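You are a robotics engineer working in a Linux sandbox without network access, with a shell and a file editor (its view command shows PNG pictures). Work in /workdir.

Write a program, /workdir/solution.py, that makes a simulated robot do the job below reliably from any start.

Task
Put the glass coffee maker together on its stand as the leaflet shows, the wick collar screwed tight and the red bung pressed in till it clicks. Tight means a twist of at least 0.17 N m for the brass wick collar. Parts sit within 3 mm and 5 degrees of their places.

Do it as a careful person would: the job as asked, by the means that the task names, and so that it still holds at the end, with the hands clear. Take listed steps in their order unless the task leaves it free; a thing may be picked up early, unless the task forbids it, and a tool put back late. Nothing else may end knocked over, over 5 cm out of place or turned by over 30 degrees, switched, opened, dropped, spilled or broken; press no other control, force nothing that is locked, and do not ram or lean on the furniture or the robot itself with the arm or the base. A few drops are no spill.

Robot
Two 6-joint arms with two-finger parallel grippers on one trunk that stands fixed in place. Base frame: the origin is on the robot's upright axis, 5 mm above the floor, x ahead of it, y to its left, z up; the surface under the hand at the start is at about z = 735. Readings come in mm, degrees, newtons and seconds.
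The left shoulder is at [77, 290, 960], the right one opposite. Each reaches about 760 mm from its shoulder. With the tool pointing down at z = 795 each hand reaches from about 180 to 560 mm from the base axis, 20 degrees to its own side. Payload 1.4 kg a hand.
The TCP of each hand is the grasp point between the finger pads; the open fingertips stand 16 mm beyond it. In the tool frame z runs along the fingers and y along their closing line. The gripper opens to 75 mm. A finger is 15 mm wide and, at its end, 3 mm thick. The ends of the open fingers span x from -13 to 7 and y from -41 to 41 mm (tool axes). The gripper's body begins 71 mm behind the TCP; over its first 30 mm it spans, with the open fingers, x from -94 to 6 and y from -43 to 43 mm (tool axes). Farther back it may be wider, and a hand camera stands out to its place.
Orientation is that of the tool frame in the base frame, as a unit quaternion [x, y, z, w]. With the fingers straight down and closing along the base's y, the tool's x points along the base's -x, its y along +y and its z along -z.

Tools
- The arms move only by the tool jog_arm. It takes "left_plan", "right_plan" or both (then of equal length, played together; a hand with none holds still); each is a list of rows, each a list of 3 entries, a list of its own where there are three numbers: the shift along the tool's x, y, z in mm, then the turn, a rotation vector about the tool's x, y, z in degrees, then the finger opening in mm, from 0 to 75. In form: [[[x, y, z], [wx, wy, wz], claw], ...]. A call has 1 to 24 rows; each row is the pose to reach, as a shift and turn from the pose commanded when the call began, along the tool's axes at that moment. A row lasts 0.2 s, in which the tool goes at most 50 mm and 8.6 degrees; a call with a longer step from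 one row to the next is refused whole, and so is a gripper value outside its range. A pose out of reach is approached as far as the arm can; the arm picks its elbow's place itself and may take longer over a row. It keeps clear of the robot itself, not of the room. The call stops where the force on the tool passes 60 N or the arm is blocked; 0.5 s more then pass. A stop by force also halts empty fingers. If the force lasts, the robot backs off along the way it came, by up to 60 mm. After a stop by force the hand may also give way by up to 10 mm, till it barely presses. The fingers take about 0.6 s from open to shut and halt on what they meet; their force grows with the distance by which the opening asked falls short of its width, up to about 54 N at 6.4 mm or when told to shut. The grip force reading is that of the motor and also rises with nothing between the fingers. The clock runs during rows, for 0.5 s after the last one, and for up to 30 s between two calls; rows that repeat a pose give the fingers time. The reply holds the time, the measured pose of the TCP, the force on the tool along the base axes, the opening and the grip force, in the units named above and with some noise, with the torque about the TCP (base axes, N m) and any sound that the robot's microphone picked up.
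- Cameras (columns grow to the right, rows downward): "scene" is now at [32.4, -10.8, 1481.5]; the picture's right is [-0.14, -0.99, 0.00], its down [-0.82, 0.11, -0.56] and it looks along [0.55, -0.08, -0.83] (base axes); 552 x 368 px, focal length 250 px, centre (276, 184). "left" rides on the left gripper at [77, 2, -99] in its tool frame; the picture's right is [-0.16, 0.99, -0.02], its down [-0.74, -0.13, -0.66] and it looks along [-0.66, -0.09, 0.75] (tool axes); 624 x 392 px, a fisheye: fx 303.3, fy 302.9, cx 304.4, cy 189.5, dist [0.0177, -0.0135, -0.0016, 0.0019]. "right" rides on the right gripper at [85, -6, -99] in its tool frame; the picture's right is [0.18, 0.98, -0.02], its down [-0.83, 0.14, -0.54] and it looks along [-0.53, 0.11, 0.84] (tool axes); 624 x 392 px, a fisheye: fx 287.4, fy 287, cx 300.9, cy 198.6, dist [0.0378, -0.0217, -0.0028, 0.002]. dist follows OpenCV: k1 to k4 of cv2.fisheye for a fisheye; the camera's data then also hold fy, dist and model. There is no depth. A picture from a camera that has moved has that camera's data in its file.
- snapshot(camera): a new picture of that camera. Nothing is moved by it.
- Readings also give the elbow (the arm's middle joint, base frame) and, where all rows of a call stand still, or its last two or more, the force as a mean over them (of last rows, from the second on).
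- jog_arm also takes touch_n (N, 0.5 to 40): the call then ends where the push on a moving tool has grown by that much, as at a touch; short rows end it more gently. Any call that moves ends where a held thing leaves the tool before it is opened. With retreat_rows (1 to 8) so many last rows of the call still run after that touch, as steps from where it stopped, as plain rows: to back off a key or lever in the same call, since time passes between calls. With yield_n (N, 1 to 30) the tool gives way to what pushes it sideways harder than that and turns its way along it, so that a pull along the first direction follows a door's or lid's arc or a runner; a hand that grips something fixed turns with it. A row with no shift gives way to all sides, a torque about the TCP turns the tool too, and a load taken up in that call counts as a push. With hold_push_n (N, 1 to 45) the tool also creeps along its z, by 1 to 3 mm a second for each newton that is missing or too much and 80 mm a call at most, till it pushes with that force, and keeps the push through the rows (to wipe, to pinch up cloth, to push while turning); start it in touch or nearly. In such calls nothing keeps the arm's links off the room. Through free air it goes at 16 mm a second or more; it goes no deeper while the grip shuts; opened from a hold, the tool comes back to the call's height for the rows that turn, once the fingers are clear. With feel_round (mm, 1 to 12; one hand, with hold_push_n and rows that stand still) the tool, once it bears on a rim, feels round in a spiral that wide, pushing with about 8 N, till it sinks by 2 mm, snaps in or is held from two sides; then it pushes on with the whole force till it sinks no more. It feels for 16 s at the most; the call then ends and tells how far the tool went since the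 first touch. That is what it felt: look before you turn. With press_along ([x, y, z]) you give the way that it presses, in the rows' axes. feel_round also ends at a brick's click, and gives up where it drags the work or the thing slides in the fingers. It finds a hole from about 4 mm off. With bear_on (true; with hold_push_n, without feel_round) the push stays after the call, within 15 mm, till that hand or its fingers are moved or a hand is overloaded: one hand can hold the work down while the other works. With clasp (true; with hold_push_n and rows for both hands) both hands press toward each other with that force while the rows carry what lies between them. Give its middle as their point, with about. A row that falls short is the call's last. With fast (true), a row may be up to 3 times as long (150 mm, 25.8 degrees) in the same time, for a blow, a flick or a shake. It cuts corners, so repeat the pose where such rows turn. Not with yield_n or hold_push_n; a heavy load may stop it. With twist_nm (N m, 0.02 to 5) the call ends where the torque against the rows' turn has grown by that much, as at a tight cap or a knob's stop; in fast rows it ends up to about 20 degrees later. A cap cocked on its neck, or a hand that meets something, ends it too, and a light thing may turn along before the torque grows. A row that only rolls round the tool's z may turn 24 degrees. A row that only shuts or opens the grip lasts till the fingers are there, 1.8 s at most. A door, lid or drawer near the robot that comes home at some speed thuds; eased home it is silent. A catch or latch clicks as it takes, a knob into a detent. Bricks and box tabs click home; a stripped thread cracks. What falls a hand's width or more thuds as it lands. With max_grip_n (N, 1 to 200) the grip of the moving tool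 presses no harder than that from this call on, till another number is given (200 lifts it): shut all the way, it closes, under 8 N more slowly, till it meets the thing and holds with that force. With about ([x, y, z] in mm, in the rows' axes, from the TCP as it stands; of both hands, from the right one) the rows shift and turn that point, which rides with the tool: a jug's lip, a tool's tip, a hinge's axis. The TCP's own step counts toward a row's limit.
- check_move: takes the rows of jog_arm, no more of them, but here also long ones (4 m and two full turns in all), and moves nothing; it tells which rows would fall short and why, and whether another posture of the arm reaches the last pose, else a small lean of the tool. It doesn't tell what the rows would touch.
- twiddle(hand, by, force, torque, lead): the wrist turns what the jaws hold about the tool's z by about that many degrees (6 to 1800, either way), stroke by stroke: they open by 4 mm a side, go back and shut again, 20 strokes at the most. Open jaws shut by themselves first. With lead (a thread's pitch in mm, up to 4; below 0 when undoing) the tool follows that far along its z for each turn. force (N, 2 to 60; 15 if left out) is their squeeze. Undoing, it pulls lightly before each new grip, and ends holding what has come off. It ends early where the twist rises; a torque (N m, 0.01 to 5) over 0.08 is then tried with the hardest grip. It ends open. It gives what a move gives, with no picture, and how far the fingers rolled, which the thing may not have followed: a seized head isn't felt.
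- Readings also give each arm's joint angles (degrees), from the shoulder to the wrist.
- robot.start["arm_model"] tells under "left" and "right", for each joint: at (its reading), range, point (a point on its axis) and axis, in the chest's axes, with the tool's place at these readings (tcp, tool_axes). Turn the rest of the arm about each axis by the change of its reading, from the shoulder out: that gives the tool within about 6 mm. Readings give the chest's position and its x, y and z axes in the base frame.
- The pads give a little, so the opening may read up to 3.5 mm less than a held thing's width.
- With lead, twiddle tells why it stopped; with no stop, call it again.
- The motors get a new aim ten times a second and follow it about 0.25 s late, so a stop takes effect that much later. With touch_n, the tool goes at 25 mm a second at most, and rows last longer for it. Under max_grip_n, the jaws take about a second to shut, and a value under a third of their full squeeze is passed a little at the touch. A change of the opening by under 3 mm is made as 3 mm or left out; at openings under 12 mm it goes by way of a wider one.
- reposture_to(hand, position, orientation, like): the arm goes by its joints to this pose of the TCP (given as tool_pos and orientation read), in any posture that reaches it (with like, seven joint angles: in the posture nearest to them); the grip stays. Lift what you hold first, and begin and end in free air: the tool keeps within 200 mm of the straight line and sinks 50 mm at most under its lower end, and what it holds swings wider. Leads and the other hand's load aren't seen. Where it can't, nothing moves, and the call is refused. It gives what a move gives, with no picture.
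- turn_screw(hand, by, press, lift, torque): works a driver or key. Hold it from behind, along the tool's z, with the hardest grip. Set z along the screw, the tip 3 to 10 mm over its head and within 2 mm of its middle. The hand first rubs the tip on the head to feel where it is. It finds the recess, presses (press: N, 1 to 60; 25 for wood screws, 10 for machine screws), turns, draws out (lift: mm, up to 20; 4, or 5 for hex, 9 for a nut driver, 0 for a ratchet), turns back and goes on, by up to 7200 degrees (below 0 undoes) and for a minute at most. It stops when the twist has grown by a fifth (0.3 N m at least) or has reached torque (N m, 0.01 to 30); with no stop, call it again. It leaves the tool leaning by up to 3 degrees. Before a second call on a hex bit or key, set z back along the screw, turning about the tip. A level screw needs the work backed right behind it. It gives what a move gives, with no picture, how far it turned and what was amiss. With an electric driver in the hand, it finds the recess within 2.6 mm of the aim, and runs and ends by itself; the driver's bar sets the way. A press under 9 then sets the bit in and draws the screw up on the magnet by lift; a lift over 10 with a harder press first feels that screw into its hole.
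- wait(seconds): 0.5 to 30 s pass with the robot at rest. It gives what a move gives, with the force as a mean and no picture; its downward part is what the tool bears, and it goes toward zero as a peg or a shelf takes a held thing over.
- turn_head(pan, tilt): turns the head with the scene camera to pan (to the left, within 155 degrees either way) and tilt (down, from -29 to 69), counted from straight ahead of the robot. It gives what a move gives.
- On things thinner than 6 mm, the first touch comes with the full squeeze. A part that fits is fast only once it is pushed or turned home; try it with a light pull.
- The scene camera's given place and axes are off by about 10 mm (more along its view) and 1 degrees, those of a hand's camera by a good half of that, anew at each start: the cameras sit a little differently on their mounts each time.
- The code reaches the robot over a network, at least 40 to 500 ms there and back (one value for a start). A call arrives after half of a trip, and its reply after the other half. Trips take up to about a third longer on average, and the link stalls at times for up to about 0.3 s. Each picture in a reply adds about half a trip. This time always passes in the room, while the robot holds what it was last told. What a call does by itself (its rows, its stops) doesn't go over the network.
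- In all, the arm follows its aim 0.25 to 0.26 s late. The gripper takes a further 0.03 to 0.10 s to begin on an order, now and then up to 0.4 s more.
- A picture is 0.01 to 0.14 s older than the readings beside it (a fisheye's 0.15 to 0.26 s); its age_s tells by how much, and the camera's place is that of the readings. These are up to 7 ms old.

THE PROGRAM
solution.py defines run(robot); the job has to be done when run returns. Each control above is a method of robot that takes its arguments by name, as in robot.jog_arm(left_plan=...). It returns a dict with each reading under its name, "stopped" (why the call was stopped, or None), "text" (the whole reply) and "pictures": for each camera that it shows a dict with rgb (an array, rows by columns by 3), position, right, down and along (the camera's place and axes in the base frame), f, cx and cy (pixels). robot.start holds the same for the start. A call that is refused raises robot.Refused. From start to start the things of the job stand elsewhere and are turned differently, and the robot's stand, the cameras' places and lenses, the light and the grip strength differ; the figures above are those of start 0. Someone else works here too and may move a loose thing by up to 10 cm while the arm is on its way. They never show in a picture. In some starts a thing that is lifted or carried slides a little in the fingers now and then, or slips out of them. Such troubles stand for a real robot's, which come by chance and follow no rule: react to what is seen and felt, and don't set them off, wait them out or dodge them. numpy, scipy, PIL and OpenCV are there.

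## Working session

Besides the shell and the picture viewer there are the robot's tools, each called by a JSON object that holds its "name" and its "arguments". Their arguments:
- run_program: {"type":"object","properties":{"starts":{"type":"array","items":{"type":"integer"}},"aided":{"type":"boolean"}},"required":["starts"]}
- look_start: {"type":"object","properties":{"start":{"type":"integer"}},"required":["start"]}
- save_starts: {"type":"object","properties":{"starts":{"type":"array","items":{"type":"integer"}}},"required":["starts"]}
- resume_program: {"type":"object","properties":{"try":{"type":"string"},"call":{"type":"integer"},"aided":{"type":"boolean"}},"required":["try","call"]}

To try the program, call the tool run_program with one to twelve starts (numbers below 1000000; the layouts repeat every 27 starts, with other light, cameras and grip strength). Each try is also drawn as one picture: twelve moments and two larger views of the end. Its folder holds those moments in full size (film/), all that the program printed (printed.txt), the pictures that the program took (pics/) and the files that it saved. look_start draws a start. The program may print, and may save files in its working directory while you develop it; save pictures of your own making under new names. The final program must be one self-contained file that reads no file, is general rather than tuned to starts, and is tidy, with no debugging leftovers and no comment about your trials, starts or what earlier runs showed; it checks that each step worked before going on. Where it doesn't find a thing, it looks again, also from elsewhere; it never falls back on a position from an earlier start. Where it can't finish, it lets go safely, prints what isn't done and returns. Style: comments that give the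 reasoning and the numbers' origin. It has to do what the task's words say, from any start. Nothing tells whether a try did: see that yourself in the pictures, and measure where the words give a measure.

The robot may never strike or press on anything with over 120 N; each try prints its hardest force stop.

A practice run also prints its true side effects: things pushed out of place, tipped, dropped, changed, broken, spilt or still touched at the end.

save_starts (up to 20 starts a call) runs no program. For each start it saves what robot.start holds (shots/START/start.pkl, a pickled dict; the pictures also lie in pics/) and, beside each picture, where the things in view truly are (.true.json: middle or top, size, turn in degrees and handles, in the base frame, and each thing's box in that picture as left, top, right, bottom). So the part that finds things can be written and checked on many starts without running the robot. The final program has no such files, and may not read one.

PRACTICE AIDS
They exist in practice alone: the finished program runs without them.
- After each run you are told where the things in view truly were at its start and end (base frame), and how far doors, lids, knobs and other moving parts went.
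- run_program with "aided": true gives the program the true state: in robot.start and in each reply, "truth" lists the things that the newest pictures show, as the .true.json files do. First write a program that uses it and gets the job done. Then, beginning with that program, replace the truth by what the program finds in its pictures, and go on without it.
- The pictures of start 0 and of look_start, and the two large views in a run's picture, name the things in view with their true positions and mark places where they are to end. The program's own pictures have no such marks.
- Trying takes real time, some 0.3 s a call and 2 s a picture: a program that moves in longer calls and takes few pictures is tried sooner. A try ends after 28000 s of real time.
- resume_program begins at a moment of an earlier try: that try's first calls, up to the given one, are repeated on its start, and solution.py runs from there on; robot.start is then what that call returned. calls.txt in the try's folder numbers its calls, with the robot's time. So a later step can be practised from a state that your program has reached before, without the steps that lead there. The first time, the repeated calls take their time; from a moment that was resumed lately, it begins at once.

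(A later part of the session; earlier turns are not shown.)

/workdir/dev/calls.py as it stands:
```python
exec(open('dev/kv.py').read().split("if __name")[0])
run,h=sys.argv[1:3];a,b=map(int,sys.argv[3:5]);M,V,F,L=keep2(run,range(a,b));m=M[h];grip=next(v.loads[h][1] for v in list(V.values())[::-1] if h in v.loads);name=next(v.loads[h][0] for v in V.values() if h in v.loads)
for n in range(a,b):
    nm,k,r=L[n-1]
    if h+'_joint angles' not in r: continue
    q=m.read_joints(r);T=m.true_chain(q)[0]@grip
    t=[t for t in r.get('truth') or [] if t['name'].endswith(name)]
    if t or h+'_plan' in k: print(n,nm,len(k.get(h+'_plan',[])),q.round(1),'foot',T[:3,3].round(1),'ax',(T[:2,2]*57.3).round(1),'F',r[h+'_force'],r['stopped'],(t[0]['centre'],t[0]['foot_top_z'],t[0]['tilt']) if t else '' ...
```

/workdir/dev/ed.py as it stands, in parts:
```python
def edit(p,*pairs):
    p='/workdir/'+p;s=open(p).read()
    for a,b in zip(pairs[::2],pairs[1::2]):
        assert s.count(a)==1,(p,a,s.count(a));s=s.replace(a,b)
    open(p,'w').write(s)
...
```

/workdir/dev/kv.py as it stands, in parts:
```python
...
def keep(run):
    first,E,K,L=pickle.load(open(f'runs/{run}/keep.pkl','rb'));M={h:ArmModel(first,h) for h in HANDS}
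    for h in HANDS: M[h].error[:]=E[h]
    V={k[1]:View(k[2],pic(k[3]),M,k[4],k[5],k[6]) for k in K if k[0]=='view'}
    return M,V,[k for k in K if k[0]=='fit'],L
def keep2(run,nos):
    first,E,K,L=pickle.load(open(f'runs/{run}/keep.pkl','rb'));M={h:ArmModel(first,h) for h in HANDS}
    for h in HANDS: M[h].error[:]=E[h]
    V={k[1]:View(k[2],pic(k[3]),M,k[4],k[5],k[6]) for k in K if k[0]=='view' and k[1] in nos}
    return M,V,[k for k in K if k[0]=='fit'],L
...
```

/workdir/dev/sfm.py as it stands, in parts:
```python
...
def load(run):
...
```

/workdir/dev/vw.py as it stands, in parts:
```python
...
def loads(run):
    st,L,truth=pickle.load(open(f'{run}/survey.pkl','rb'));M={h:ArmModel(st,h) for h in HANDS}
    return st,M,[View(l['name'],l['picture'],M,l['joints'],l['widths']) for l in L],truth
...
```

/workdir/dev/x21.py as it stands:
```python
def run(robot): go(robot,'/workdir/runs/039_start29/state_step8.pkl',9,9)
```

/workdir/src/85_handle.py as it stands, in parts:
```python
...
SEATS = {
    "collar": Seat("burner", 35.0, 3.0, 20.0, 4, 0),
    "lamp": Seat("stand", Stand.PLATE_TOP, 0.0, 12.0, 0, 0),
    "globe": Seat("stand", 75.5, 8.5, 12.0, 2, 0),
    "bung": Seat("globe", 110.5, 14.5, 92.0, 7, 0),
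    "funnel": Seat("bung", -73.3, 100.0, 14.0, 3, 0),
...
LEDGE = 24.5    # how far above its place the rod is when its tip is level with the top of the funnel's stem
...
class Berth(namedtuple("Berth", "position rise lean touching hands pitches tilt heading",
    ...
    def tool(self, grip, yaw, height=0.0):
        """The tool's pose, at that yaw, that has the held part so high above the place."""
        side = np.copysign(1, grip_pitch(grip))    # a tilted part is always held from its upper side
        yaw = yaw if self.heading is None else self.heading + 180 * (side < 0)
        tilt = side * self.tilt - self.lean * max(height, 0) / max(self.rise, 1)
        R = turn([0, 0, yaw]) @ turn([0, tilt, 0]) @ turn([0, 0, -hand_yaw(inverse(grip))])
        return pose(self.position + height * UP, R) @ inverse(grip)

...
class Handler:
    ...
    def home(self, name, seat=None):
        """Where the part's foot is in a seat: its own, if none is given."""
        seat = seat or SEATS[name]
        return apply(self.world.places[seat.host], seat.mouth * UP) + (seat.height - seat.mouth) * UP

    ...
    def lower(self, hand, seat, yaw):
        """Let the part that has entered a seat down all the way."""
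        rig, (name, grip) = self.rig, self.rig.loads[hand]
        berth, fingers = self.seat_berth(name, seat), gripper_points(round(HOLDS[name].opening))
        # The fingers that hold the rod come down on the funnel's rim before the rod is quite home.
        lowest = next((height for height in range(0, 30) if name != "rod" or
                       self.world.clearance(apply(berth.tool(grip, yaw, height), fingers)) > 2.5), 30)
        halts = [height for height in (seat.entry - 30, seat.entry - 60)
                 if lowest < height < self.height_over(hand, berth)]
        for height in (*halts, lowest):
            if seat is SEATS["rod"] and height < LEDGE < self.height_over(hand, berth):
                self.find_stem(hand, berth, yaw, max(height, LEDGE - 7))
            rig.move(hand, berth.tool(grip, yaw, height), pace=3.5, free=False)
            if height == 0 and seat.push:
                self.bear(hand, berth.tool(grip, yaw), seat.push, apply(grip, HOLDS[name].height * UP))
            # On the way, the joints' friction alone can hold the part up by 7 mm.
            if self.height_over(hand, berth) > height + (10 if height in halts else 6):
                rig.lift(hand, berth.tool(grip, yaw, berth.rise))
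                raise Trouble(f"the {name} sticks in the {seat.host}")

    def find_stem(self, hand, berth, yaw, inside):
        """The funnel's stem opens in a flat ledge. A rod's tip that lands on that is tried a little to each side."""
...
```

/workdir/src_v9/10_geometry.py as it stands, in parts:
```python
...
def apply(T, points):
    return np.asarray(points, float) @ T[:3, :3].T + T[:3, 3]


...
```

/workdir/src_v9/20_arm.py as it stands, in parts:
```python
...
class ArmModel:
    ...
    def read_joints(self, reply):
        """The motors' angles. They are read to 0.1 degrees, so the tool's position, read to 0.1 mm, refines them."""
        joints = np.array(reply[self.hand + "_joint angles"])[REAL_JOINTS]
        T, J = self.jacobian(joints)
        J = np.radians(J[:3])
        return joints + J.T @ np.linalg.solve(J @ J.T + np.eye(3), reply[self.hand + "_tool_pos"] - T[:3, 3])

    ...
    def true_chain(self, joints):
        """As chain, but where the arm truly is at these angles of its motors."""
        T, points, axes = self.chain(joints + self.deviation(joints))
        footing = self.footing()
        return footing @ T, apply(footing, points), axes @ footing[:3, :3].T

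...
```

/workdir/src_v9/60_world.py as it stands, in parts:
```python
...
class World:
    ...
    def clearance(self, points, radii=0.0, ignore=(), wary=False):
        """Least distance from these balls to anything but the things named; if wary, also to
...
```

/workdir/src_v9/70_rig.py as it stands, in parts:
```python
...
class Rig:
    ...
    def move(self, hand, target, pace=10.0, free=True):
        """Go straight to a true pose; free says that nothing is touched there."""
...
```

```bash
cd /workdir && python3 - <<'EOF'
import pickle
first,E,K,L=pickle.load(open('/workdir/runs/046_start48/keep.pkl','rb'));last=None
for n in range(535,544):
    nm,k,r=L[n-1]
    print(n,r['time_s'],r['right_width'],r.get('heard'),[(t['name'].split()[-1],t['centre'],t['yaw'],t['tilt']) for t in r['truth'] if t['name'].split()[-1] in('stand','globe','funnel','rod')])
print([[round(x,1) for x in row[0]+row[1]] for row in L[536][1]['right_plan']])
EOF
for r in runs/046_start{68,95,43,46,49,50} runs/045_start{42,44,45}; do r=${r#runs/}; l=$(grep "lower .*height=86.5" runs/$r/dbg.txt | tail -1); n=$(echo $l | cut -d' ' -f1); h=$(echo $l | cut -d' ' -f4); m=$(awk '/mark step7/,/mark step8/' runs/$r/dbg.txt | grep ">release" | tail -1 | cut -d' ' -f1); echo "$r $(grep '>fetch rod' runs/$r/dbg.txt | tail -1)"; python3 dev/calls.py $r $h $((n-3)) $((m+1)) | tail -3 | cut -c1-220; done
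```

```text
535 941.6 12.5 None [('stand', [481.0, -74.0, 789.0], -100.0, 0), ('globe', [494.0, -76.0, 882.0], -131.0, 0), ('funnel', [494.0, -76.0, 953.0], -68.0, 0), ('rod', [491.0, -79.0, 1024.0], -78.0, 6)]
536 945.2 12.5 None [('stand', [481.0, -74.0, 789.0], -100.0, 0), ('globe', [494.0, -76.0, 882.0], -131.0, 0), ('funnel', [494.0, -76.0, 953.0], -68.0, 0), ('rod', [492.0, -77.0, 1010.0], -79.0, 3)]
537 946.6 13.1 None [('stand', [479.0, -76.0, 789.0], -102.0, 0), ('globe', [495.0, -76.0, 885.0], -156.0, 4), ('funnel', [500.0, -74.0, 955.0], -106.0, 5), ('rod', [502.0, -73.0, 1010.0], -90.0, 0)]
538 948.0 13.1 None [('stand', [479.0, -76.0, 789.0], -102.0, 0), ('globe', [492.0, -78.0, 883.0], -156.0, 1), ('funnel', [493.0, -77.0, 953.0], -106.0, 1), ('rod', [495.0, -76.0, 1006.0], -90.0, 1)]
539 949.0 13.1 None [('stand', [479.0, -76.0, 789.0], -102.0, 0), ('globe', [494.0, -76.0, 884.0], -156.0, 3), ('funnel', [499.0, -75.0, 955.0], -106.0, 4), ('rod', [500.0, -74.0, 1013.0], -90.0, 0)]
540 950.7 13.1 None [('stand', [479.0, -76.0, 789.0], -102.0, 0), ('globe', [490.0, -78.0, 882.0], -156.0, 0), ('funnel', [490.0, -78.0, 953.0], -106.0, 0), ('rod', [500.0, -75.0, 1037.0], -90.0, 5)]
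541 952.3 13.1 None [('stand', [479.0, -76.0, 789.0], -102.0, 0), ('globe', [490.0, -78.0, 882.0], -156.0, 0), ('funnel', [490.0, -78.0, 953.0], -106.0, 0), ('rod', [492.0, -79.0, 1057.0], -90.0, 8)]
542 953.9 13.1 None [('stand', [479.0, -76.0, 789.0], -102.0, 0), ('globe', [490.0, -78.0, 882.0], -156.0, 0), ('funnel', [490.0, -78.0, 953.0], -106.0, 0), ('rod', [488.0, -80.0, 1079.0], -90.0, 12)]
543 955.5 12.9 None [('stand', [479.0, -76.0, 789.0], -102.0, 0), ('globe', [490.0, -78.0, 882.0], -156.0, 0), ('funnel', [490.0, -78.0, 953.0], -106.0, 0), ('rod', [483.0, -82.0, 1100.0], -89.0, 16)]
[[1.6, -0.3, 2.7, 0.0, 0.6, -0.0], [3.2, -0.6, 5.4, 0.1, 1.2, -0.0], [4.9, -0.6, 8.1, 0.1, 1.7, -0.1], [6.6, -0.6, 10.7, 0.1, 2.3, -0.1]]
046_start68 598 1139s >fetch rod [558.4 166.4 947.6]
642 jog_arm 7 [ 15.3   5.6 103.    3.2  90.5  -0.5] foot [558.8 165.3 977.4] ax [-5.3  1.5] F [0.4, 0.0, -0.5] None ([559.0, 167.0, 1026.0], [975.0, 1076.0], 5)
643 jog_arm 15 [ 15.3   6.7 101.6   4.8  90.6  -0.5] foot [558.4 165.3 971.9] ax [-3.9  1.1] F [-1.5, -0.3, -0.1] None ([559.0, 166.0, 1021.0], [971.0, 1070.0], 4)
644 jog_arm 1 [ 15.3   7.  101.8   4.5  90.6  -0.5] foot [559.1 165.2 969.4] ax [-3.8  1.1] F [0.3, 0.5, 0.6] None ([560.0, 166.0, 1018.0], [968.0, 1068.0], 4)
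046_start95 535 914s >fetch rod [557.3 165.5 948. ]
582 jog_arm 3 [ 15.4   5.2 102.    4.5  90.6  -0.7] foot [556.9 165.  981. ] ax [-5.5  1.3] F [-1.0, 1.6, 0.0] None ([557.0, 166.0, 1030.0], [980.0, 1081.0], 6)
583 jog_arm 15 [ 15.6   7.4 100.8   5.8  90.8  -0.5] foot [557.1 163.9 966.2] ax [-3.2  0.8] F [0.7, 0.6, -1.5] None ([559.0, 165.0, 1016.0], [966.0, 1066.0], 3)
584 jog_arm 1 [ 15.4   7.6 100.7   5.9  90.7  -0.5] foot [557.5 165.  965.3] ax [-3.   0.8] F [-0.9, 0.3, 2.2] None ([560.0, 165.0, 1015.0], [966.0, 1065.0], 3)
046_start43 601 1092s >fetch rod [472.5 -66.6 933.7]
646 jog_arm 7 [29.2  7.9 88.3 34.4 92.2  0.3] foot [472.5 -65.5 965.2] ax [-4.9 -3.3] F [-0.7, -0.6, 0.7] None ([472.0, -75.0, 1017.0], [967.0, 1067.0], 6)
647 jog_arm 15 [29.1 10.8 86.2 36.3 92.3  0.5] foot [473.5 -66.5 951.6] ax [-2.6 -2.1] F [-7.3, -2.7, -4.2] None ([475.0, -74.0, 1004.0], [954.0, 1053.0], 3)
648 jog_arm 2 [29.3 11.4 86.3 36.3 92.2  0.2] foot [472.3 -64.9 946.6] ax [-2.1 -1.7] F [-0.2, -1.1, -1.3] None ([475.0, -73.0, 999.0], [949.0, 1049.0], 3)
046_start46 518 888s >fetch rod [ 539.8 -109.6  924.1]
560 jog_arm 3 [20.1 19.4 76.1 38.  89.  -2.3] foot [ 539.4 -108.9  955.6] ax [-5.1 -2.1] F [-0.6, 0.1, -0.5] None ([535.0, -118.0, 1011.0], [961.0, 1061.0], 6)
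561 jog_arm 15 [20.1 22.2 73.6 40.  89.2 -2.3] foot [ 540.5 -109.9  943.1] ax [-3.  -1.2] F [-3.1, -1.4, -1.9] None ([537.0, -117.0, 998.0], [949.0, 1048.0], 4)
562 jog_arm 4 [20.3 24.2 72.2 41.2 89.4 -2.5] foot [ 539.8 -109.2  931.4] ax [-1.4 -0.3] F [-2.8, -1.4, -2.0] None ([538.0, -117.0, 987.0], [937.0, 1036.0], 2)
046_start49 559 973s >fetch rod [507.7 -32.9 935.8]
602 jog_arm 3 [29.7 19.8 73.3 39.7 88.3  0.1] foot [506.8 -31.6 968.5] ax [-4.9 -2.8] F [-2.5, -1.6, -1.9] None ([499.0, -35.0, 1020.0], [970.0, 1070.0], 6)
603 jog_arm 15 [29.5 22.7 71.2 41.3 88.2  0.3] foot [507.9 -32.  952.7] ax [-2.7 -1.7] F [-1.0, -0.5, -0.9] None ([502.0, -34.0, 1004.0], [955.0, 1054.0], 3)
604 jog_arm 4 [29.4 24.8 69.4 42.9 88.1  0.2] foot [507.7 -32.9 942.2] ax [-1.  -0.8] F [0.4, 1.7, 2.0] None ([503.0, -34.0, 994.0], [945.0, 1043.0], 1)
046_start50 518 1089s >fetch rod [480.8 -59.  940. ]
563 jog_arm 7 [29.4 10.4 84.4 34.1 90.4 -0.2] foot [480.5 -58.1 971.6] ax [-5.  -2.9] F [1.4, 1.1, -1.6] None ([484.0, -62.0, 1021.0], [971.0, 1071.0], 6)
564 jog_arm 15 [29.4 12.7 82.7 35.6 90.5 -0.2] foot [480.9 -58.2 960.2] ax [-3.2 -1.8] F [-2.0, -1.7, -2.0] None ([487.0, -62.0, 1010.0], [960.0, 1060.0], 4)
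565 jog_arm 4 [29.5 14.5 81.6 36.6 90.5 -0.2] foot [480.7 -58.1 951.1] ax [-1.8 -1. ] F [-0.5, -0.6, 0.9] None ([488.0, -61.0, 1001.0], [952.0, 1051.0], 2)
045_start42 510 1126s >fetch rod [493.8 -71.1 938.4]
554 jog_arm 4 [28.  10.1 84.5 32.4 89.1 -2.2] foot [494.1 -70.8 970.2] ax [-4.8 -2.5] F [-0.9, -1.0, -0.9] None ([495.0, -71.0, 1022.0], [972.0, 1072.0], 6)
555 jog_arm 15 [28.1 12.1 83.6 33.4 89.2 -2.2] foot [493.9 -71.2 957.7] ax [-3.  -1.5] F [0.4, 0.9, 0.3] None ([496.0, -70.0, 1009.0], [960.0, 1059.0], 4)
556 jog_arm 4 [28.2 13.9 82.9 34.1 89.4 -2.2] foot [493.  -70.8 946.5] ax [-1.6 -0.6] F [-5.5, -3.6, -3.6] None ([497.0, -70.0, 998.0], [949.0, 1048.0], 2)
045_start44 494 919s >fetch rod [522.1 -67.6 930.7]
544 jog_arm 7 [26.2 16.5 78.5 32.8 88.4 -0.9] foot [522.5 -66.6 963.5] ax [-5.1 -2.7] F [-0.8, 0.5, -0.4] None ([523.0, -67.0, 1017.0], [967.0, 1067.0], 5)
545 jog_arm 15 [26.1 19.  76.7 34.5 88.5 -1.1] foot [522.5 -68.  949.7] ax [-3.  -1.4] F [-2.4, -1.4, -1.2] None ([525.0, -68.0, 1004.0], [954.0, 1053.0], 3)
546 jog_arm 4 [26.1 20.9 75.4 35.4 88.3 -1.1] foot [522.9 -66.9 939.4] ax [-1.5 -0.8] F [0.7, -0.5, 0.1] None ([526.0, -66.0, 994.0], [944.0, 1043.0], 2)
045_start45 535 1002s >fetch rod [499.2  29.6 945.9]
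583 jog_arm 7 [36.7 24.2 65.  38.5 88.7  0.8] foot [498.7  28.6 977.6] ax [-4.4 -3.3] F [-2.6, -2.1, -2.6] None ([498.0, 27.0, 1025.0], [975.0, 1075.0], 6)
584 jog_arm 15 [36.8 27.1 62.1 40.7 88.9  0.6] foot [499.7  29.1 965.4] ax [-2.8 -1.8] F [0.1, -0.2, -0.7] None ([501.0, 28.0, 1013.0], [963.0, 1063.0], 4)
585 jog_arm 4 [36.9 29.6 60.  42.5 89.   0.7] foot [498.7  29.2 952.6] ax [-1.1 -0.5] F [-3.3, -1.5, -1.7] None ([502.0, 29.0, 1001.0], [951.0, 1050.0], 2)
```

```bash
cd /workdir && python3 - <<'EOF'
exec(open('dev/ed.py').read())
edit('src/85_handle.py',
'''        # The fingers that hold the rod come down on the funnel's rim before the rod is quite home.
        lowest = next((height for height in range(0, 30) if name != "rod" or
                       self.world.clearance(apply(berth.tool(grip, yaw, height), fingers)) > 2.5), 30)
''','''        lowest = 0
        if seat is SEATS["rod"]:    # the fingers must stay off the funnel's rim, so the rod slides the last bit alone
            lowest = next((height for height in range(15, 30)
                           if self.world.clearance(apply(berth.tool(grip, yaw, height), fingers)) > 2.5), 30)
''',
'''                self.find_stem(hand, berth, yaw, max(height, LEDGE - 7))
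            rig.move(hand, berth.tool(grip, yaw, height), pace=3.5, free=False)
''','''                self.find_stem(hand, berth, yaw, height)
            else:
                rig.move(hand, berth.tool(grip, yaw, height), pace=3.5, free=False)
''')
EOF
awk 'length>120' src/*.py; echo "def run(robot): go(robot,'/workdir/runs/046_start47/state_trouble2.pkl',1,99)" > dev/x21.py; sh dev/mk.sh dev/x21.py
```

```text
(no output)
```

{"name": "resume_program", "arguments": {"try": "046_start47", "call": 222, "aided": true}}

```text
start 47: the program ran to its end; ended at 1657 s after 686 calls; force stops 0; side effects: none; picture: runs/047_start47/film.png
truly, at the start (base frame, mm): coffee maker stand middle [473.0, -106.0, 783.0], turned -56.0 degrees; copper spirit burner middle [372.0, 187.0, 757.0], turned -116.0 degrees; glass globe middle [514.0, 183.0, 801.0], turned -66.0 degrees; glass funnel middle [514.0, -373.0, 849.0], turned -95.0 degrees; blue filter rod middle [522.0, -283.0, 804.0], turned -95.0 degrees; black funnel lid middle [375.0, -263.0, 756.0], turned -94.0 degrees; brass wick collar middle [590.0, -19.0, 749.0], turned -103.0 degrees; red rubber bung middle [397.0, 104.0, 752.0], turned -106.0 degrees
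truly, at the end (base frame, mm): coffee maker stand middle [473.0, -106.0, 783.0], turned -56.0 degrees; copper spirit burner middle [483.0, -98.0, 771.0], turned 122.0 degrees; glass globe middle [484.0, -99.0, 877.0], turned -93.0 degrees; glass funnel middle [484.0, -100.0, 948.0], turned -56.0 degrees; blue filter rod middle [484.0, -99.0, 987.0], turned -69.0 degrees; black funnel lid middle [485.0, -100.0, 1054.0], turned -77.0 degrees; brass wick collar middle [483.0, -98.0, 794.0], turned -12.0 degrees; red rubber bung middle [484.0, -99.0, 938.0], turned -131.0 degrees
The wick collar holds a twist of 0.38 N m.
The bung has clicked.
```

```bash
cd /workdir && awk '1;/mark step1/{exit}' runs/047_start47/dbg.txt | grep -v "fit \|lift F\|truth [sglfrb]\| w yaw" | cut -c1-170 | head -50; grep -A3 "ease in rod" runs/047_start47/dbg.txt | cut -c1-150; awk '/mark step6/,/mark step7/' runs/046_start43/dbg.txt | sed -n '/>lower/,$p' | grep -v "\^bung\|truth" | head -40 | cut -c1-170
```

```text
222 380s >start_collar
222 380s >workplace burner
222 380s >fetch collar [358.3 190.4 772.5]
222 380s >turn_over collar
222 380s >pick collar Plan(score=16.699725867574685, hand='left', pitch=152.67612214751784)
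224 392s >review left [465.3   6.8 760.8]
228 395s >close_on left collar -35.95134405035201
   closed True 28.6 | true [482.0, 7.0] foot 729.0 tilt 146
240 412s >measure_grip left
   grip None [472.2   5.  793.1] lean 142.0 | true [481.0, 7.0] foot 764.0 tilt 146
242 414s >put left [380.    0.  762.4]
242 414s >bring left [380.    0.  762.4]
243 420s >measure_grip left
   grip None [375.9  -1.7 815.9] lean 144.2 | true [392.0, 1.0] foot 788.0 tilt 148
245 421s >review left [380.    0.  762.4]
249 424s >set_down left [380.    0.  762.4] 46.84701486763532
252 432s >release left
255 437s >check collar left
255 437s >watch left
263 454s >turn_over collar
263 454s >pick collar Plan(score=26.5, hand='left', pitch=-115.87046181625462)
266 464s >review left [388.4   3.6 758.4]
270 466s >check globe right
270 466s >watch right
278 494s >close_on left collar -43.08178750949136
   closed True 28.8 | true [399.0, 1.0] foot 728.0 tilt 146
289 507s >measure_grip left
   grip None [383.4  -0.8 791.3] lean 145.7 | true [398.0, 0.0] foot 761.0 tilt 144
291 508s >put left [380.    0.  758.4]
291 508s >bring left [380.    0.  758.4]
292 512s >measure_grip left
   grip None [364.3 -15.5 808.7] lean 89.8 | true [385.0, -10.0] foot 787.0 tilt 88
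294 514s >review left [380.    0.  758.4]
298 517s >check globe right
298 517s >watch right
302 530s >set_down left [380.    0.  758.4] -133.15298513236468
305 536s >release left
308 541s >check collar left
308 541s >watch left
317 564s >turn_over collar
317 564s >pick collar Plan(score=12.144248946582138, hand='left', pitch=52.83850231942376)
320 578s >review left [389.9  11.8 759.5]
324 580s >check globe right
324 580s >watch right
332 601s >close_on left collar -43.19985901334501
   closed True 28.4 | true [399.0, 7.0] foot 736.0 tilt 91
343 616s >measure_grip left
   grip None [378.1   2.1 788.8] lean 90.2 | true [397.0, 7.0] foot 768.0 tilt 91
345 617s >put left [380.    0.  743.4]
345 617s >bring left [380.    0.  743.4]
   ease in rod [-0.3  0.   0.6] | true [471.0, -107.0] foot 1026.0 tilt 16
843 1542s >lower right Seat(host='funnel', height=86.5, entry=105.5, mouth=140.0, push=0, lean=22) 26.442095260665564
   ease in rod [0.9 0.1 0.5] | true [482.0, -101.0] foot 952.0 tilt 3
848 1554s >release right
851 1558s >is_home rod right
     fit ^funnel  [853] d [ 7.2  1.3 -1.2] rot [-0.  0.  0.] share 0.60 n 412
565 1021s >lower right Seat(host='bung', height=-73.3, entry=100.0, mouth=14.0, push=3, lean=0) 29.50985235264402
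570 1032s >release right
573 1036s >is_home funnel right
     fit funnel   [575] d [0.1 0.5 3.2] rot [-0.   0.6 -0. ] share 0.64 n 308
575 1038s >watch left
     fit funnel   [581, 578, 575] d [-1.2 -3.5  1.5] rot [-2.   0.2 -0. ] share 0.47 n 683
581 1052s >watch right
     fit funnel   [581, 578, 587, 575, 584] d [-1.3 -1.8  2. ] rot [-1.3  0.7 -0. ] share 0.42 n 1303
     fit funnel   [578, 587, 575, 584] d [-1.8 -3.   1.6] rot [-2.1  1.1  0. ] share 0.46 n 1150
   home False | true [476.0, -72.0] foot 851.0 tilt 0
TROUBLE 587 Trouble('the funnel does not sit right') assemble < <lambda>
== mark trouble1 call 587
   time 1065.1
587 1065s >recover the funnel does not sit right
587 1065s >refresh
     fit lid      [591, 593] d [ 0.4 -0.   0.3] rot [ 0. -0.  0.] share 0.77 n 145
     fit lid      [591, 593] d [0.5 0.  0.2] rot [ 0. -0.  0.] share 0.78 n 144
     fit stand    [591, 593] d [-0.6 -1.7  0.1] rot [-0.   0.  -0.2] share 0.74 n 396
     fit stand    [591, 593] d [-0.7 -1.7  0.1] rot [-0.   0.  -0.3] share 0.73 n 400
593 1079s >assemble funnel
593 1079s >check funnel right
593 1079s >watch right
     fit funnel   [596, 599] d [ 1.  -0.2 -3.3] rot [ 1.3 -0.3 -0. ] share 0.58 n 587
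     fit funnel   [596, 599] d [ 1.1 -0.3 -3.3] rot [ 1.2 -0.3 -0. ] share 0.58 n 585
599 1090s >is_home funnel right
     fit funnel   [601] d [ 1.  -0.5 -0.2] rot [0.1 0.6 0. ] share 0.67 n 356
   home True | true [476.0, -72.0] foot 851.0 tilt 0
== mark step7 call 601
```

```bash
cd /workdir && cat dev/endst.py | head -20; for p in 044 045 046; do python3 dev/endst.py $p; done; awk '/mark step8/,0' runs/045_start44/dbg.txt | sed -n '/>enter/,$p' | cut -c1-150
```

```text
import pickle,glob,sys,numpy as np
for run in sorted(glob.glob('runs/'+sys.argv[1]+'*')):
    try: d=pickle.load(open(run+'/state_step9.pkl','rb'))
    except Exception as e: continue
    t=d['truth'];z=t['stand']['foot_top_z'][0];a=np.radians(t['stand']['yaw']+90);c=np.array(t['stand']['centre'][:2])+12.1*np.array([np.cos(a),np.sin(a)])
    print(run[5:],'%.0fs'%d['reply']['time_s'],' '.join('%s %.1f %.0f/%.0f t%d'%(n[:3],np.linalg.norm(t[n]['centre'][:2]-c),t[n]['foot_top_z'][0]-z,t[n]['foot_top_z'][1]-z,t[n]['tilt']) for n in ('burner','collar','globe','bung','funnel','rod','lid')))
044_start14 1839s bur 0.9 14/52 t0 col 0.9 44/66 t0 glo 0.9 76/201 t0 bun 0.9 186/213 t0 fun 0.7 113/305 t0 rod 0.9 200/298 t1 lid 1.7 298/333 t0
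044_start15 1160s bur 0.7 14/52 t0 col 0.7 44/66 t0 glo 0.3 76/201 t0 bun 0.3 186/213 t0 fun 0.7 113/305 t0 rod 0.3 199/298 t1 lid 1.3 298/333 t0
044_start16 1219s bur 0.9 14/52 t0 col 0.9 44/66 t0 glo 0.1 76/201 t0 bun 0.1 186/213 t0 fun 0.9 113/305 t0 rod 0.9 199/298 t1 lid 0.9 298/333 t0
044_start17 1176s bur 1.3 14/52 t0 col 1.3 44/66 t0 glo 1.1 76/201 t0 bun 1.1 186/213 t0 fun 0.7 113/305 t0 rod 0.7 199/298 t2 lid 1.7 298/333 t0
044_start18 1148s bur 0.2 14/52 t0 col 0.2 44/66 t0 glo 0.8 76/201 t0 bun 0.8 186/213 t0 fun 1.8 113/305 t0 rod 0.8 199/298 t1 lid 1.2 298/333 t0
044_start22 1143s bur 1.4 14/52 t0 col 1.4 44/66 t0 glo 0.6 76/201 t0 bun 0.6 186/213 t0 fun 0.6 113/305 t0 rod 1.4 200/298 t1 lid 0.6 298/333 t0
044_start41 1197s bur 0.8 14/52 t0 col 0.8 44/66 t0 glo 0.8 76/201 t0 bun 0.8 186/213 t0 fun 0.9 113/305 t0 rod 0.7 199/298 t1 lid 1.5 298/333 t0
044_start68 1920s bur 0.8 14/52 t0 col 0.8 44/66 t0 glo 1.5 76/201 t0 bun 1.5 186/213 t0 fun 1.5 113/305 t0 rod 1.5 200/298 t0 lid 1.4 298/333 t0
045_start14 1596s bur 0.8 14/52 t0 col 0.8 44/66 t0 glo 0.7 76/201 t0 bun 0.7 186/213 t0 fun 0.7 113/305 t0 rod 0.5 199/298 t1 lid 1.7 298/333 t0
045_start41 1297s bur 0.9 14/52 t0 col 0.9 44/66 t0 glo 0.8 76/201 t0 bun 0.8 186/213 t0 fun 0.9 113/305 t0 rod 0.9 199/298 t1 lid 1.8 298/333 t0
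045_start42 1410s bur 0.7 14/52 t0 col 0.7 44/66 t0 glo 0.3 76/201 t0 bun 0.3 186/213 t0 fun 1.3 113/305 t0 rod 1.3 199/298 t2 lid 1.6 298/333 t0
045_start44 1147s bur 0.9 14/52 t0 col 0.9 44/66 t0 glo 1.2 76/201 t0 bun 1.2 186/213 t0 fun 1.4 113/305 t0 rod 1.4 199/298 t0 lid 3.2 298/333 t0
045_start45 1196s bur 0.2 14/52 t0 col 0.2 44/66 t0 glo 0.2 76/201 t0 bun 0.2 186/213 t0 fun 1.2 113/305 t0 rod 1.0 199/298 t2 lid 0.8 298/333 t0
045_start68 1380s bur 0.8 14/52 t0 col 0.8 44/66 t0 glo 0.8 76/201 t0 bun 0.8 186/213 t0 fun 0.8 113/305 t0 rod 0.5 200/298 t0 lid 0.5 298/333 t0
046_start43 1282s bur 1.4 14/52 t0 col 1.4 44/66 t0 glo 0.9 76/201 t0 bun 0.9 186/213 t0 fun 0.9 113/305 t0 rod 0.9 199/297 t0 lid 2.2 298/333 t0
046_start46 1075s bur 1.0 14/52 t0 col 1.0 44/66 t0 glo 0.1 76/201 t0 bun 0.1 186/213 t0 fun 0.9 113/305 t0 rod 1.3 199/298 t2 lid 2.1 298/333 t0
046_start48 1110s bur 1.9 14/52 t0 col 1.9 44/66 t0 glo 1.0 76/201 t0 bun 1.0 186/213 t0 fun 0.5 113/305 t0 rod 0.5 199/298 t1 lid 0.5 298/333 t0
046_start49 1142s bur 1.4 14/52 t0 col 1.4 44/66 t0 glo 0.6 76/201 t0 bun 0.6 186/213 t0 fun 1.5 113/305 t0 rod 1.5 200/298 t2 lid 2.5 298/333 t0
046_start50 1323s bur 0.6 14/52 t0 col 0.6 44/66 t0 glo 0.6 76/201 t0 bun 0.6 186/213 t0 fun 1.3 113/305 t0 rod 1.3 199/298 t2 lid 1.3 298/333 t0
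046_start68 1337s bur 0.8 14/52 t0 col 0.8 44/66 t0 glo 0.8 76/201 t0 bun 0.8 186/213 t0 fun 1.5 113/305 t0 rod 1.5 199/298 t1 lid 1.5 298/333 t0
046_start95 1094s bur 0.8 14/52 t0 col 0.8 44/66 t0 glo 0.8 76/201 t0 bun 0.8 186/213 t0 fun 1.5 113/305 t0 rod 1.5 200/298 t0 lid 0.5 298/333 t0
573 1060s >enter right Seat(host='funnel', height=185.4, entry=6.6, mouth=140.0, push=0, lean=8) 26.699735793192364
574 1062s >line_up right Seat(host='funnel', height=185.4, entry=6.6, mouth=140.0, push=0, lean=8) 26.699735793192364
574 1062s >watch left
     fit ^funnel  [577] d [ 7.5 -2.2 -1.5] rot [-0.  0. -0.] share 0.75 n 261
     fit ^funnel  [577] d [ 2.6 -0.1 -1.2] rot [-0.  0. -0.] share 0.73 n 262
     fit ^funnel  [577] d [ 2.6 -0.2 -0.6] rot [-0.  0. -0.] share 0.73 n 262
     fit ^funnel  [580] d [-0.2  0.2 -1.6] rot [0. 0. 0.] share 0.71 n 374
     fit ^funnel  [580] d [-0.2  0.1 -1.6] rot [0. 0. 0.] share 0.73 n 372
     fit ^funnel  [580] d [ 0.  -0.1 -0. ] rot [0. 0. 0.] share 0.72 n 372
     fit ^funnel  [582] d [ 2.   0.4 -1.8] rot [0. 0. 0.] share 0.64 n 373
     fit ^funnel  [582] d [ 2.   0.4 -1.8] rot [ 0.  0. -0.] share 0.63 n 371
     fit ^funnel  [582] d [ 2.   1.1 -1.1] rot [ 0.  0. -0.] share 0.65 n 372
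     fit lid      [577, 582, 580] d [-1.6  0.1  1.7] rot [-0.1 -0.1 -0. ] share 0.75 n 789
     fit ^funnel  [585] d [-0.2  0.6 -1.4] rot [-0.  0. -0.] share 0.64 n 374
     fit ^funnel  [585] d [-0.2  0.6 -1.5] rot [-0.  0.  0.] share 0.64 n 372
     fit ^funnel  [585] d [-0.1  0.3  0. ] rot [0. 0. 0.] share 0.61 n 372
     fit ^funnel  [587] d [ 2.3  0.2 -1.7] rot [0. 0. 0.] share 0.68 n 348
     fit ^funnel  [587] d [ 2.3  0.2 -1.7] rot [0. 0. 0.] share 0.68 n 347
     fit ^funnel  [587] d [ 2.1  1.1 -1.1] rot [ 0.  0. -0.] share 0.67 n 350
     fit lid      [587, 585] d [-0.4  0.   0. ] rot [ 0.  -0.1 -0. ] share 0.82 n 581
   ease in lid [ 0.4 -1.5  0.6] | true [528.0, -68.0] foot 1035.0 tilt 0
     fit ^funnel  [590] d [ 0.   0.8 -1.4] rot [-0.  0.  0.] share 0.73 n 267
     fit ^funnel  [590] d [ 0.1  0.8 -1.4] rot [-0.  0.  0.] share 0.72 n 270
     fit ^funnel  [590] d [-0.1  0.5  0.1] rot [-0.  0.  0.] share 0.74 n 265
     fit ^funnel  [592] d [ 2.2  1.  -1.8] rot [ 0.  0. -0.] share 0.89 n 202
     fit ^funnel  [592] d [ 2.1  1.  -1.8] rot [ 0.  0. -0.] share 0.87 n 205
     fit ^funnel  [592] d [ 2.3  1.3 -1.2] rot [0. 0. 0.] share 0.89 n 199
     fit lid      [592, 590] d [ 0.4 -0.5  0.1] rot [0.  0.1 0. ] share 0.69 n 415
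593 1093s >line_up right Seat(host='funnel', height=185.4, entry=6.6, mouth=140.0, push=0, lean=8) 26.699735793192364
593 1093s >watch left
     fit ^funnel  [596] d [ 2.5  1.6 -1.9] rot [ 0. -0.  0.] share 0.60 n 377
     fit ^funnel  [596] d [ 3.  -0.2 -2. ] rot [-0.  0.  0.] share 0.59 n 373
     fit ^funnel  [596] d [ 0.4 -0.8  0. ] rot [ 0. -0.  0.] share 0.59 n 372
     fit ^funnel  [599] d [ 7.3 -2.8 -1.1] rot [-0.  0.  0.] share 0.58 n 309
     fit ^funnel  [599] d [ 4.6 -1.3 -1. ] rot [-0.  0. -0.] share 0.54 n 314
     fit ^funnel  [599] d [ 2.8 -0.6 -0.6] rot [-0.  0. -0.] share 0.49 n 311
     fit ^funnel  [601] d [ 1.9  0.8 -1.7] rot [-0. -0. -0.] share 0.69 n 337
     fit ^funnel  [601] d [ 1.8  0.8 -1.7] rot [-0. -0.  0.] share 0.68 n 337
     fit ^funnel  [601] d [ 2.   1.1 -1.2] rot [-0. -0. -0.] share 0.69 n 338
     fit lid      [599, 596, 601] d [-0.2 -0.8  0.5] rot [0.2 0.1 0. ] share 0.80 n 779
     fit ^funnel  [605] d [ 6.8 -2.5 -1.1] rot [-0.  0. -0.] share 0.59 n 310
     fit ^funnel  [605] d [ 2.1  0.4 -0.7] rot [-0. -0. -0.] share 0.56 n 311
     fit ^funnel  [605] d [ 3.  -0.9 -0.6] rot [-0.  0. -0.] share 0.56 n 311
     fit ^funnel  [607] d [ 2.   1.2 -1.6] rot [ 0. -0. -0.] share 0.69 n 346
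     fit ^funnel  [607] d [ 1.9  1.2 -1.6] rot [ 0.  0. -0.] share 0.69 n 347
     fit ^funnel  [607] d [ 2.2  1.2 -1.2] rot [ 0.  0. -0.] share 0.70 n 346
     fit lid      [605, 607] d [0.5 0.1 0.1] rot [-0.1 -0.2 -0. ] share 0.83 n 530
   ease in lid [-0.1  0.3  1. ] | true [528.0, -66.0] foot 1035.0 tilt 0
     fit ^funnel  [610] d [ 6.  -2.1 -0.6] rot [-0.  0. -0.] share 0.88 n 178
     fit ^funnel  [610] d [ 2.1  0.3 -0.4] rot [-0.  0. -0.] share 0.83 n 193
     fit ^funnel  [610] d [ 1.6 -0.  -0.6] rot [-0.  0. -0.] share 0.84 n 193
     fit ^funnel  [612] d [ 2.5  1.2 -1.8] rot [0. 0. 0.] share 0.93 n 196
     fit ^funnel  [612] d [ 2.4  1.1 -1.8] rot [0. 0. 0.] share 0.93 n 197
     fit ^funnel  [612] d [ 2.5  1.4 -1.4] rot [0. 0. 0.] share 0.93 n 201
     fit lid      [610, 612] d [-0.3  0.3  0.3] rot [0.1 0.  0. ] share 0.77 n 382
613 1127s >lower right Seat(host='funnel', height=185.4, entry=6.6, mouth=140.0, push=0, lean=8) 26.699735793192364
614 1128s >release right
617 1132s >is_home lid right
     fit ^funnel  [619] d [ 3.3  2.2 -3. ] rot [-0. -0.  0.] share 0.96 n 112
     fit ^funnel  [619] d [ 3.   2.  -2.7] rot [-0.  0. -0.] share 0.93 n 112
     fit ^funnel  [619] d [ 3.4  1.8 -2.3] rot [-0.  0. -0.] share 0.93 n 112
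     fit lid      [619] d [-2.6 -0.3  0.4] rot [ 0.2 -0.   0. ] share 0.87 n 236
619 1134s >watch left
     fit ^funnel  [619] d [ 3.3  2.2 -3. ] rot [-0. -0.  0.] share 0.96 n 112
     fit ^funnel  [619] d [ 3.   2.  -2.7] rot [-0.  0. -0.] share 0.93 n 112
     fit ^funnel  [619] d [ 3.4  1.8 -2.3] rot [-0.  0. -0.] share 0.93 n 112
     fit ^funnel  [622] d [ 1.2  1.7 -1.2] rot [0. 0. 0.] share 0.92 n 287
     fit ^funnel  [622] d [ 1.6  0.7 -1.3] rot [0. 0. 0.] share 0.92 n 281
     fit ^funnel  [622] d [0.2 0.2 0.1] rot [0. 0. 0.] share 0.92 n 281
     fit ^funnel  [625] d [ 4.3  1.3 -0.8] rot [-0.  0. -0.] share 0.61 n 136
     fit ^funnel  [625] d [ 1.3  2.1 -0.8] rot [-0.  0. -0.] share 0.63 n 156
     fit ^funnel  [625] d [ 0.7 -0.  -0.2] rot [-0.  0. -0.] share 0.64 n 166
     fit lid      [625, 619, 622] d [-1.9  0.1 -0.1] rot [-0. -0.  0.] share 0.83 n 520
   home True | true [526.0, -67.0] foot 1034.0 tilt 0
== mark step9 call 625
   time 1147.0
```

```bash
cd /workdir && cat > dev/t39.py <<'EOF'
exec(open('dev/kv.py').read().split("if __name")[0])
import re
for run in sorted(sum([glob.glob(f'runs/{p}_*') for p in sys.argv[1:]],[])):
    txt=open(run+'/dbg.txt').read()
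    m=re.findall(r'^(\d+) \d+s >lower (\w+) Seat\(host=.funnel., height=185',txt,re.M)
    if not m: continue
    n,h=int(m[-1][0]),m[-1][1];M,V,F,L=keep2(run[5:],[n-1]);g=V[n-1].loads[h][1];out=[];P0=None
    for k in range(n,n+6):
        nm,kw,r=L[k-1]
        if h+'_joint angles' not in r: continue
        t={t['name'].split()[-1]:t for t in r['truth']};P=(M[h].true_chain(M[h].read_joints(r))[0]@g)[:3,3]
        if P0 is None: P0=P;c0=np.array(t['lid']['centre']);f0=np.array(t['funnel']['centre'])
        out.append(f"{(P-P0).round(1) if k<n+4 else ''}{(t['lid']['centre']-c0).astype(int) if 'lid' in t else ''}")
    print(run[5:],(c0-f0).astype(int),*out[1:])
EOF
python3 dev/t39.py 044 045 046 | sed 's/  */ /g'
```

```text
044_start14 [ -1 0 108] [-0.1 0.3 -0.5][ 0 0 -1] [-0.4 -0.3 -1.4][ 0 0 -1] [-0.5 0.4 -1.2][ 0 0 -1] [ 0 0 -1] [ 0 0 -1]
044_start15 [ 0 0 109] [ 0.1 -0.9 -0.6][ 0 0 -1] [-0.8 -1.1 -2.2][-1 0 -3] [-1.4 -1.1 -0.6][-1 0 -3] [-1 0 -3] [-1 0 -3]
044_start16 [ -1 -1 109] [-0.3 -0.6 -0.6][ 0 0 -1] [-0.6 -0.3 -1.4][ 0 0 -2] [-0.2 -0.2 0.1][ 0 0 -3] [ 0 0 -3] [ 0 0 -3]
044_start17 [ 1 0 107] [-0.7 -0.2 -0.3][-1 0 0] [-1.5 0.2 -0.9][-1 -1 0] [-0.9 -1. -0.1][-1 -1 -1] [-1 -1 -1] [-1 -1 -1]
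044_start18 [ 1 0 107] [-0.4 -0.2 0.1][0 1 0] [0. 1.2 0.1][0 1 0] [-0.2 0.7 0.1][ 0 1 -1] [ 0 1 -1] [ 0 1 -1]
044_start22 [ -1 0 107] [-0.2 -0.6 0.1][0 0 0] [-1. -1.3 0.1][-1 0 0] [-1.1 -0.8 3.5][1 0 0] [1 0 0] [1 0 0]
044_start41 [ 1 0 107] [-0.4 -0.9 -0.2][0 0 0] [-0. -1.8 0.4][ 1 -1 0] [-0.1 -1.5 0.4][1 0 0] [1 0 0] [1 0 0]
044_start68 [ 1 -1 107] [0.1 0. 0.3][0 0 0] [-1. -0.1 -0.3][-1 0 0] [-0.1 -0.1 -0.1][-1 0 0] [-1 0 0] [-1 0 0]
045_start14 [ -1 -1 109] [ 0.2 0.9 -0.6][ 0 0 -1] [-0.5 1.5 -2.2][ 0 1 -2] [-1. 1.9 -2.7][ 0 1 -2] [ 0 1 -2] [ 0 1 -2]
045_start41 [ 0 1 107] [-0.1 -0.6 -0.2][0 0 0] [-0. -0.3 0.9][0 0 1] [ 0.2 -0.1 1.9][0 0 0] [0 0 0] [0 0 0]
045_start42 [ 0 1 108] [-0.1 -0. 0. ][0 0 0] [-0.7 -1.4 -1.5][-1 -1 -2] [ 0. -0.3 -1.6][-1 -1 -2] [-1 -1 -2] [-1 -1 -2]
045_start44 [ 0 1 107] [-0.3 -0.1 -0.1][-1 0 0] [-1.5 -0.8 -1. ][-2 -1 0] [-0.7 0.3 -0.8][-2 -1 -1] [-2 -1 -1] [-2 -1 -1]
045_start45 [ -1 0 108] [ 0.6 -0.5 -0.4][ 1 -1 0] [ 0.1 0.3 -1. ][ 1 0 -1] [-0. 0.2 0.3][ 0 0 -2] [ 0 0 -2] [ 0 0 -2]
045_start68 [ 0 -1 108] [0. 0. 0.][0 0 0] [-0.7 -0.4 -1.6][ 0 0 -1] [-0.6 -0.4 -1.6][ 0 0 -1] [ 0 0 -1] [ 0 0 -1]
046_start43 [ 0 -1 107] [-1.3 -1. 0.7][0 0 0] [-0.5 0.6 -0.1][-1 0 -1] [-1.7 -0.5 0.2][-1 0 -1] [-1 0 -1] [-1 0 -1]
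046_start46 [ 2 -1 107] [-0.6 0.7 -0. ][-1 0 0] [-0.6 0.7 0.1][-1 0 0] [0.1 1. 0.9][-1 0 -1] [-1 0 -1] [-1 0 -1]
046_start48 [ 0 -1 108] [0.8 1.9 0.2][1 1 0] [ 0.4 -0.1 0.4][0 1 0] [0.5 1.1 1.5][ 0 1 -2] [ 0 1 -2] [ 0 1 -2]
046_start49 [ 1 0 107] [-0.4 0.4 0. ][0 0 0] [ 0.8 1. -0.1][1 0 0] [ 0.8 0.9 -1. ][1 0 0] [1 0 0] [1 0 0]
046_start50 [ 1 0 107] [-0.4 1. 0.4][-1 0 0] [-0.4 1.1 0.1][-1 0 0] [-0.8 1.2 -0.4][-1 0 -1] [-1 0 -1] [-1 0 -1]
046_start68 [ 0 0 107] [-0. -0.1 -0.1][0 0 0] [-0.3 -0.8 -0.2][0 0 0] [ 0.1 -1.2 1.2][0 0 0] [0 0 0] [0 0 0]
046_start95 [ 0 0 107] [-0.3 -0.6 0.3][ 0 -1 0] [-1.2 -1. -0.5][-1 -1 0] [-0.9 -0.4 0.3][-1 -1 0] [-1 -1 0] [-1 -1 0]
```

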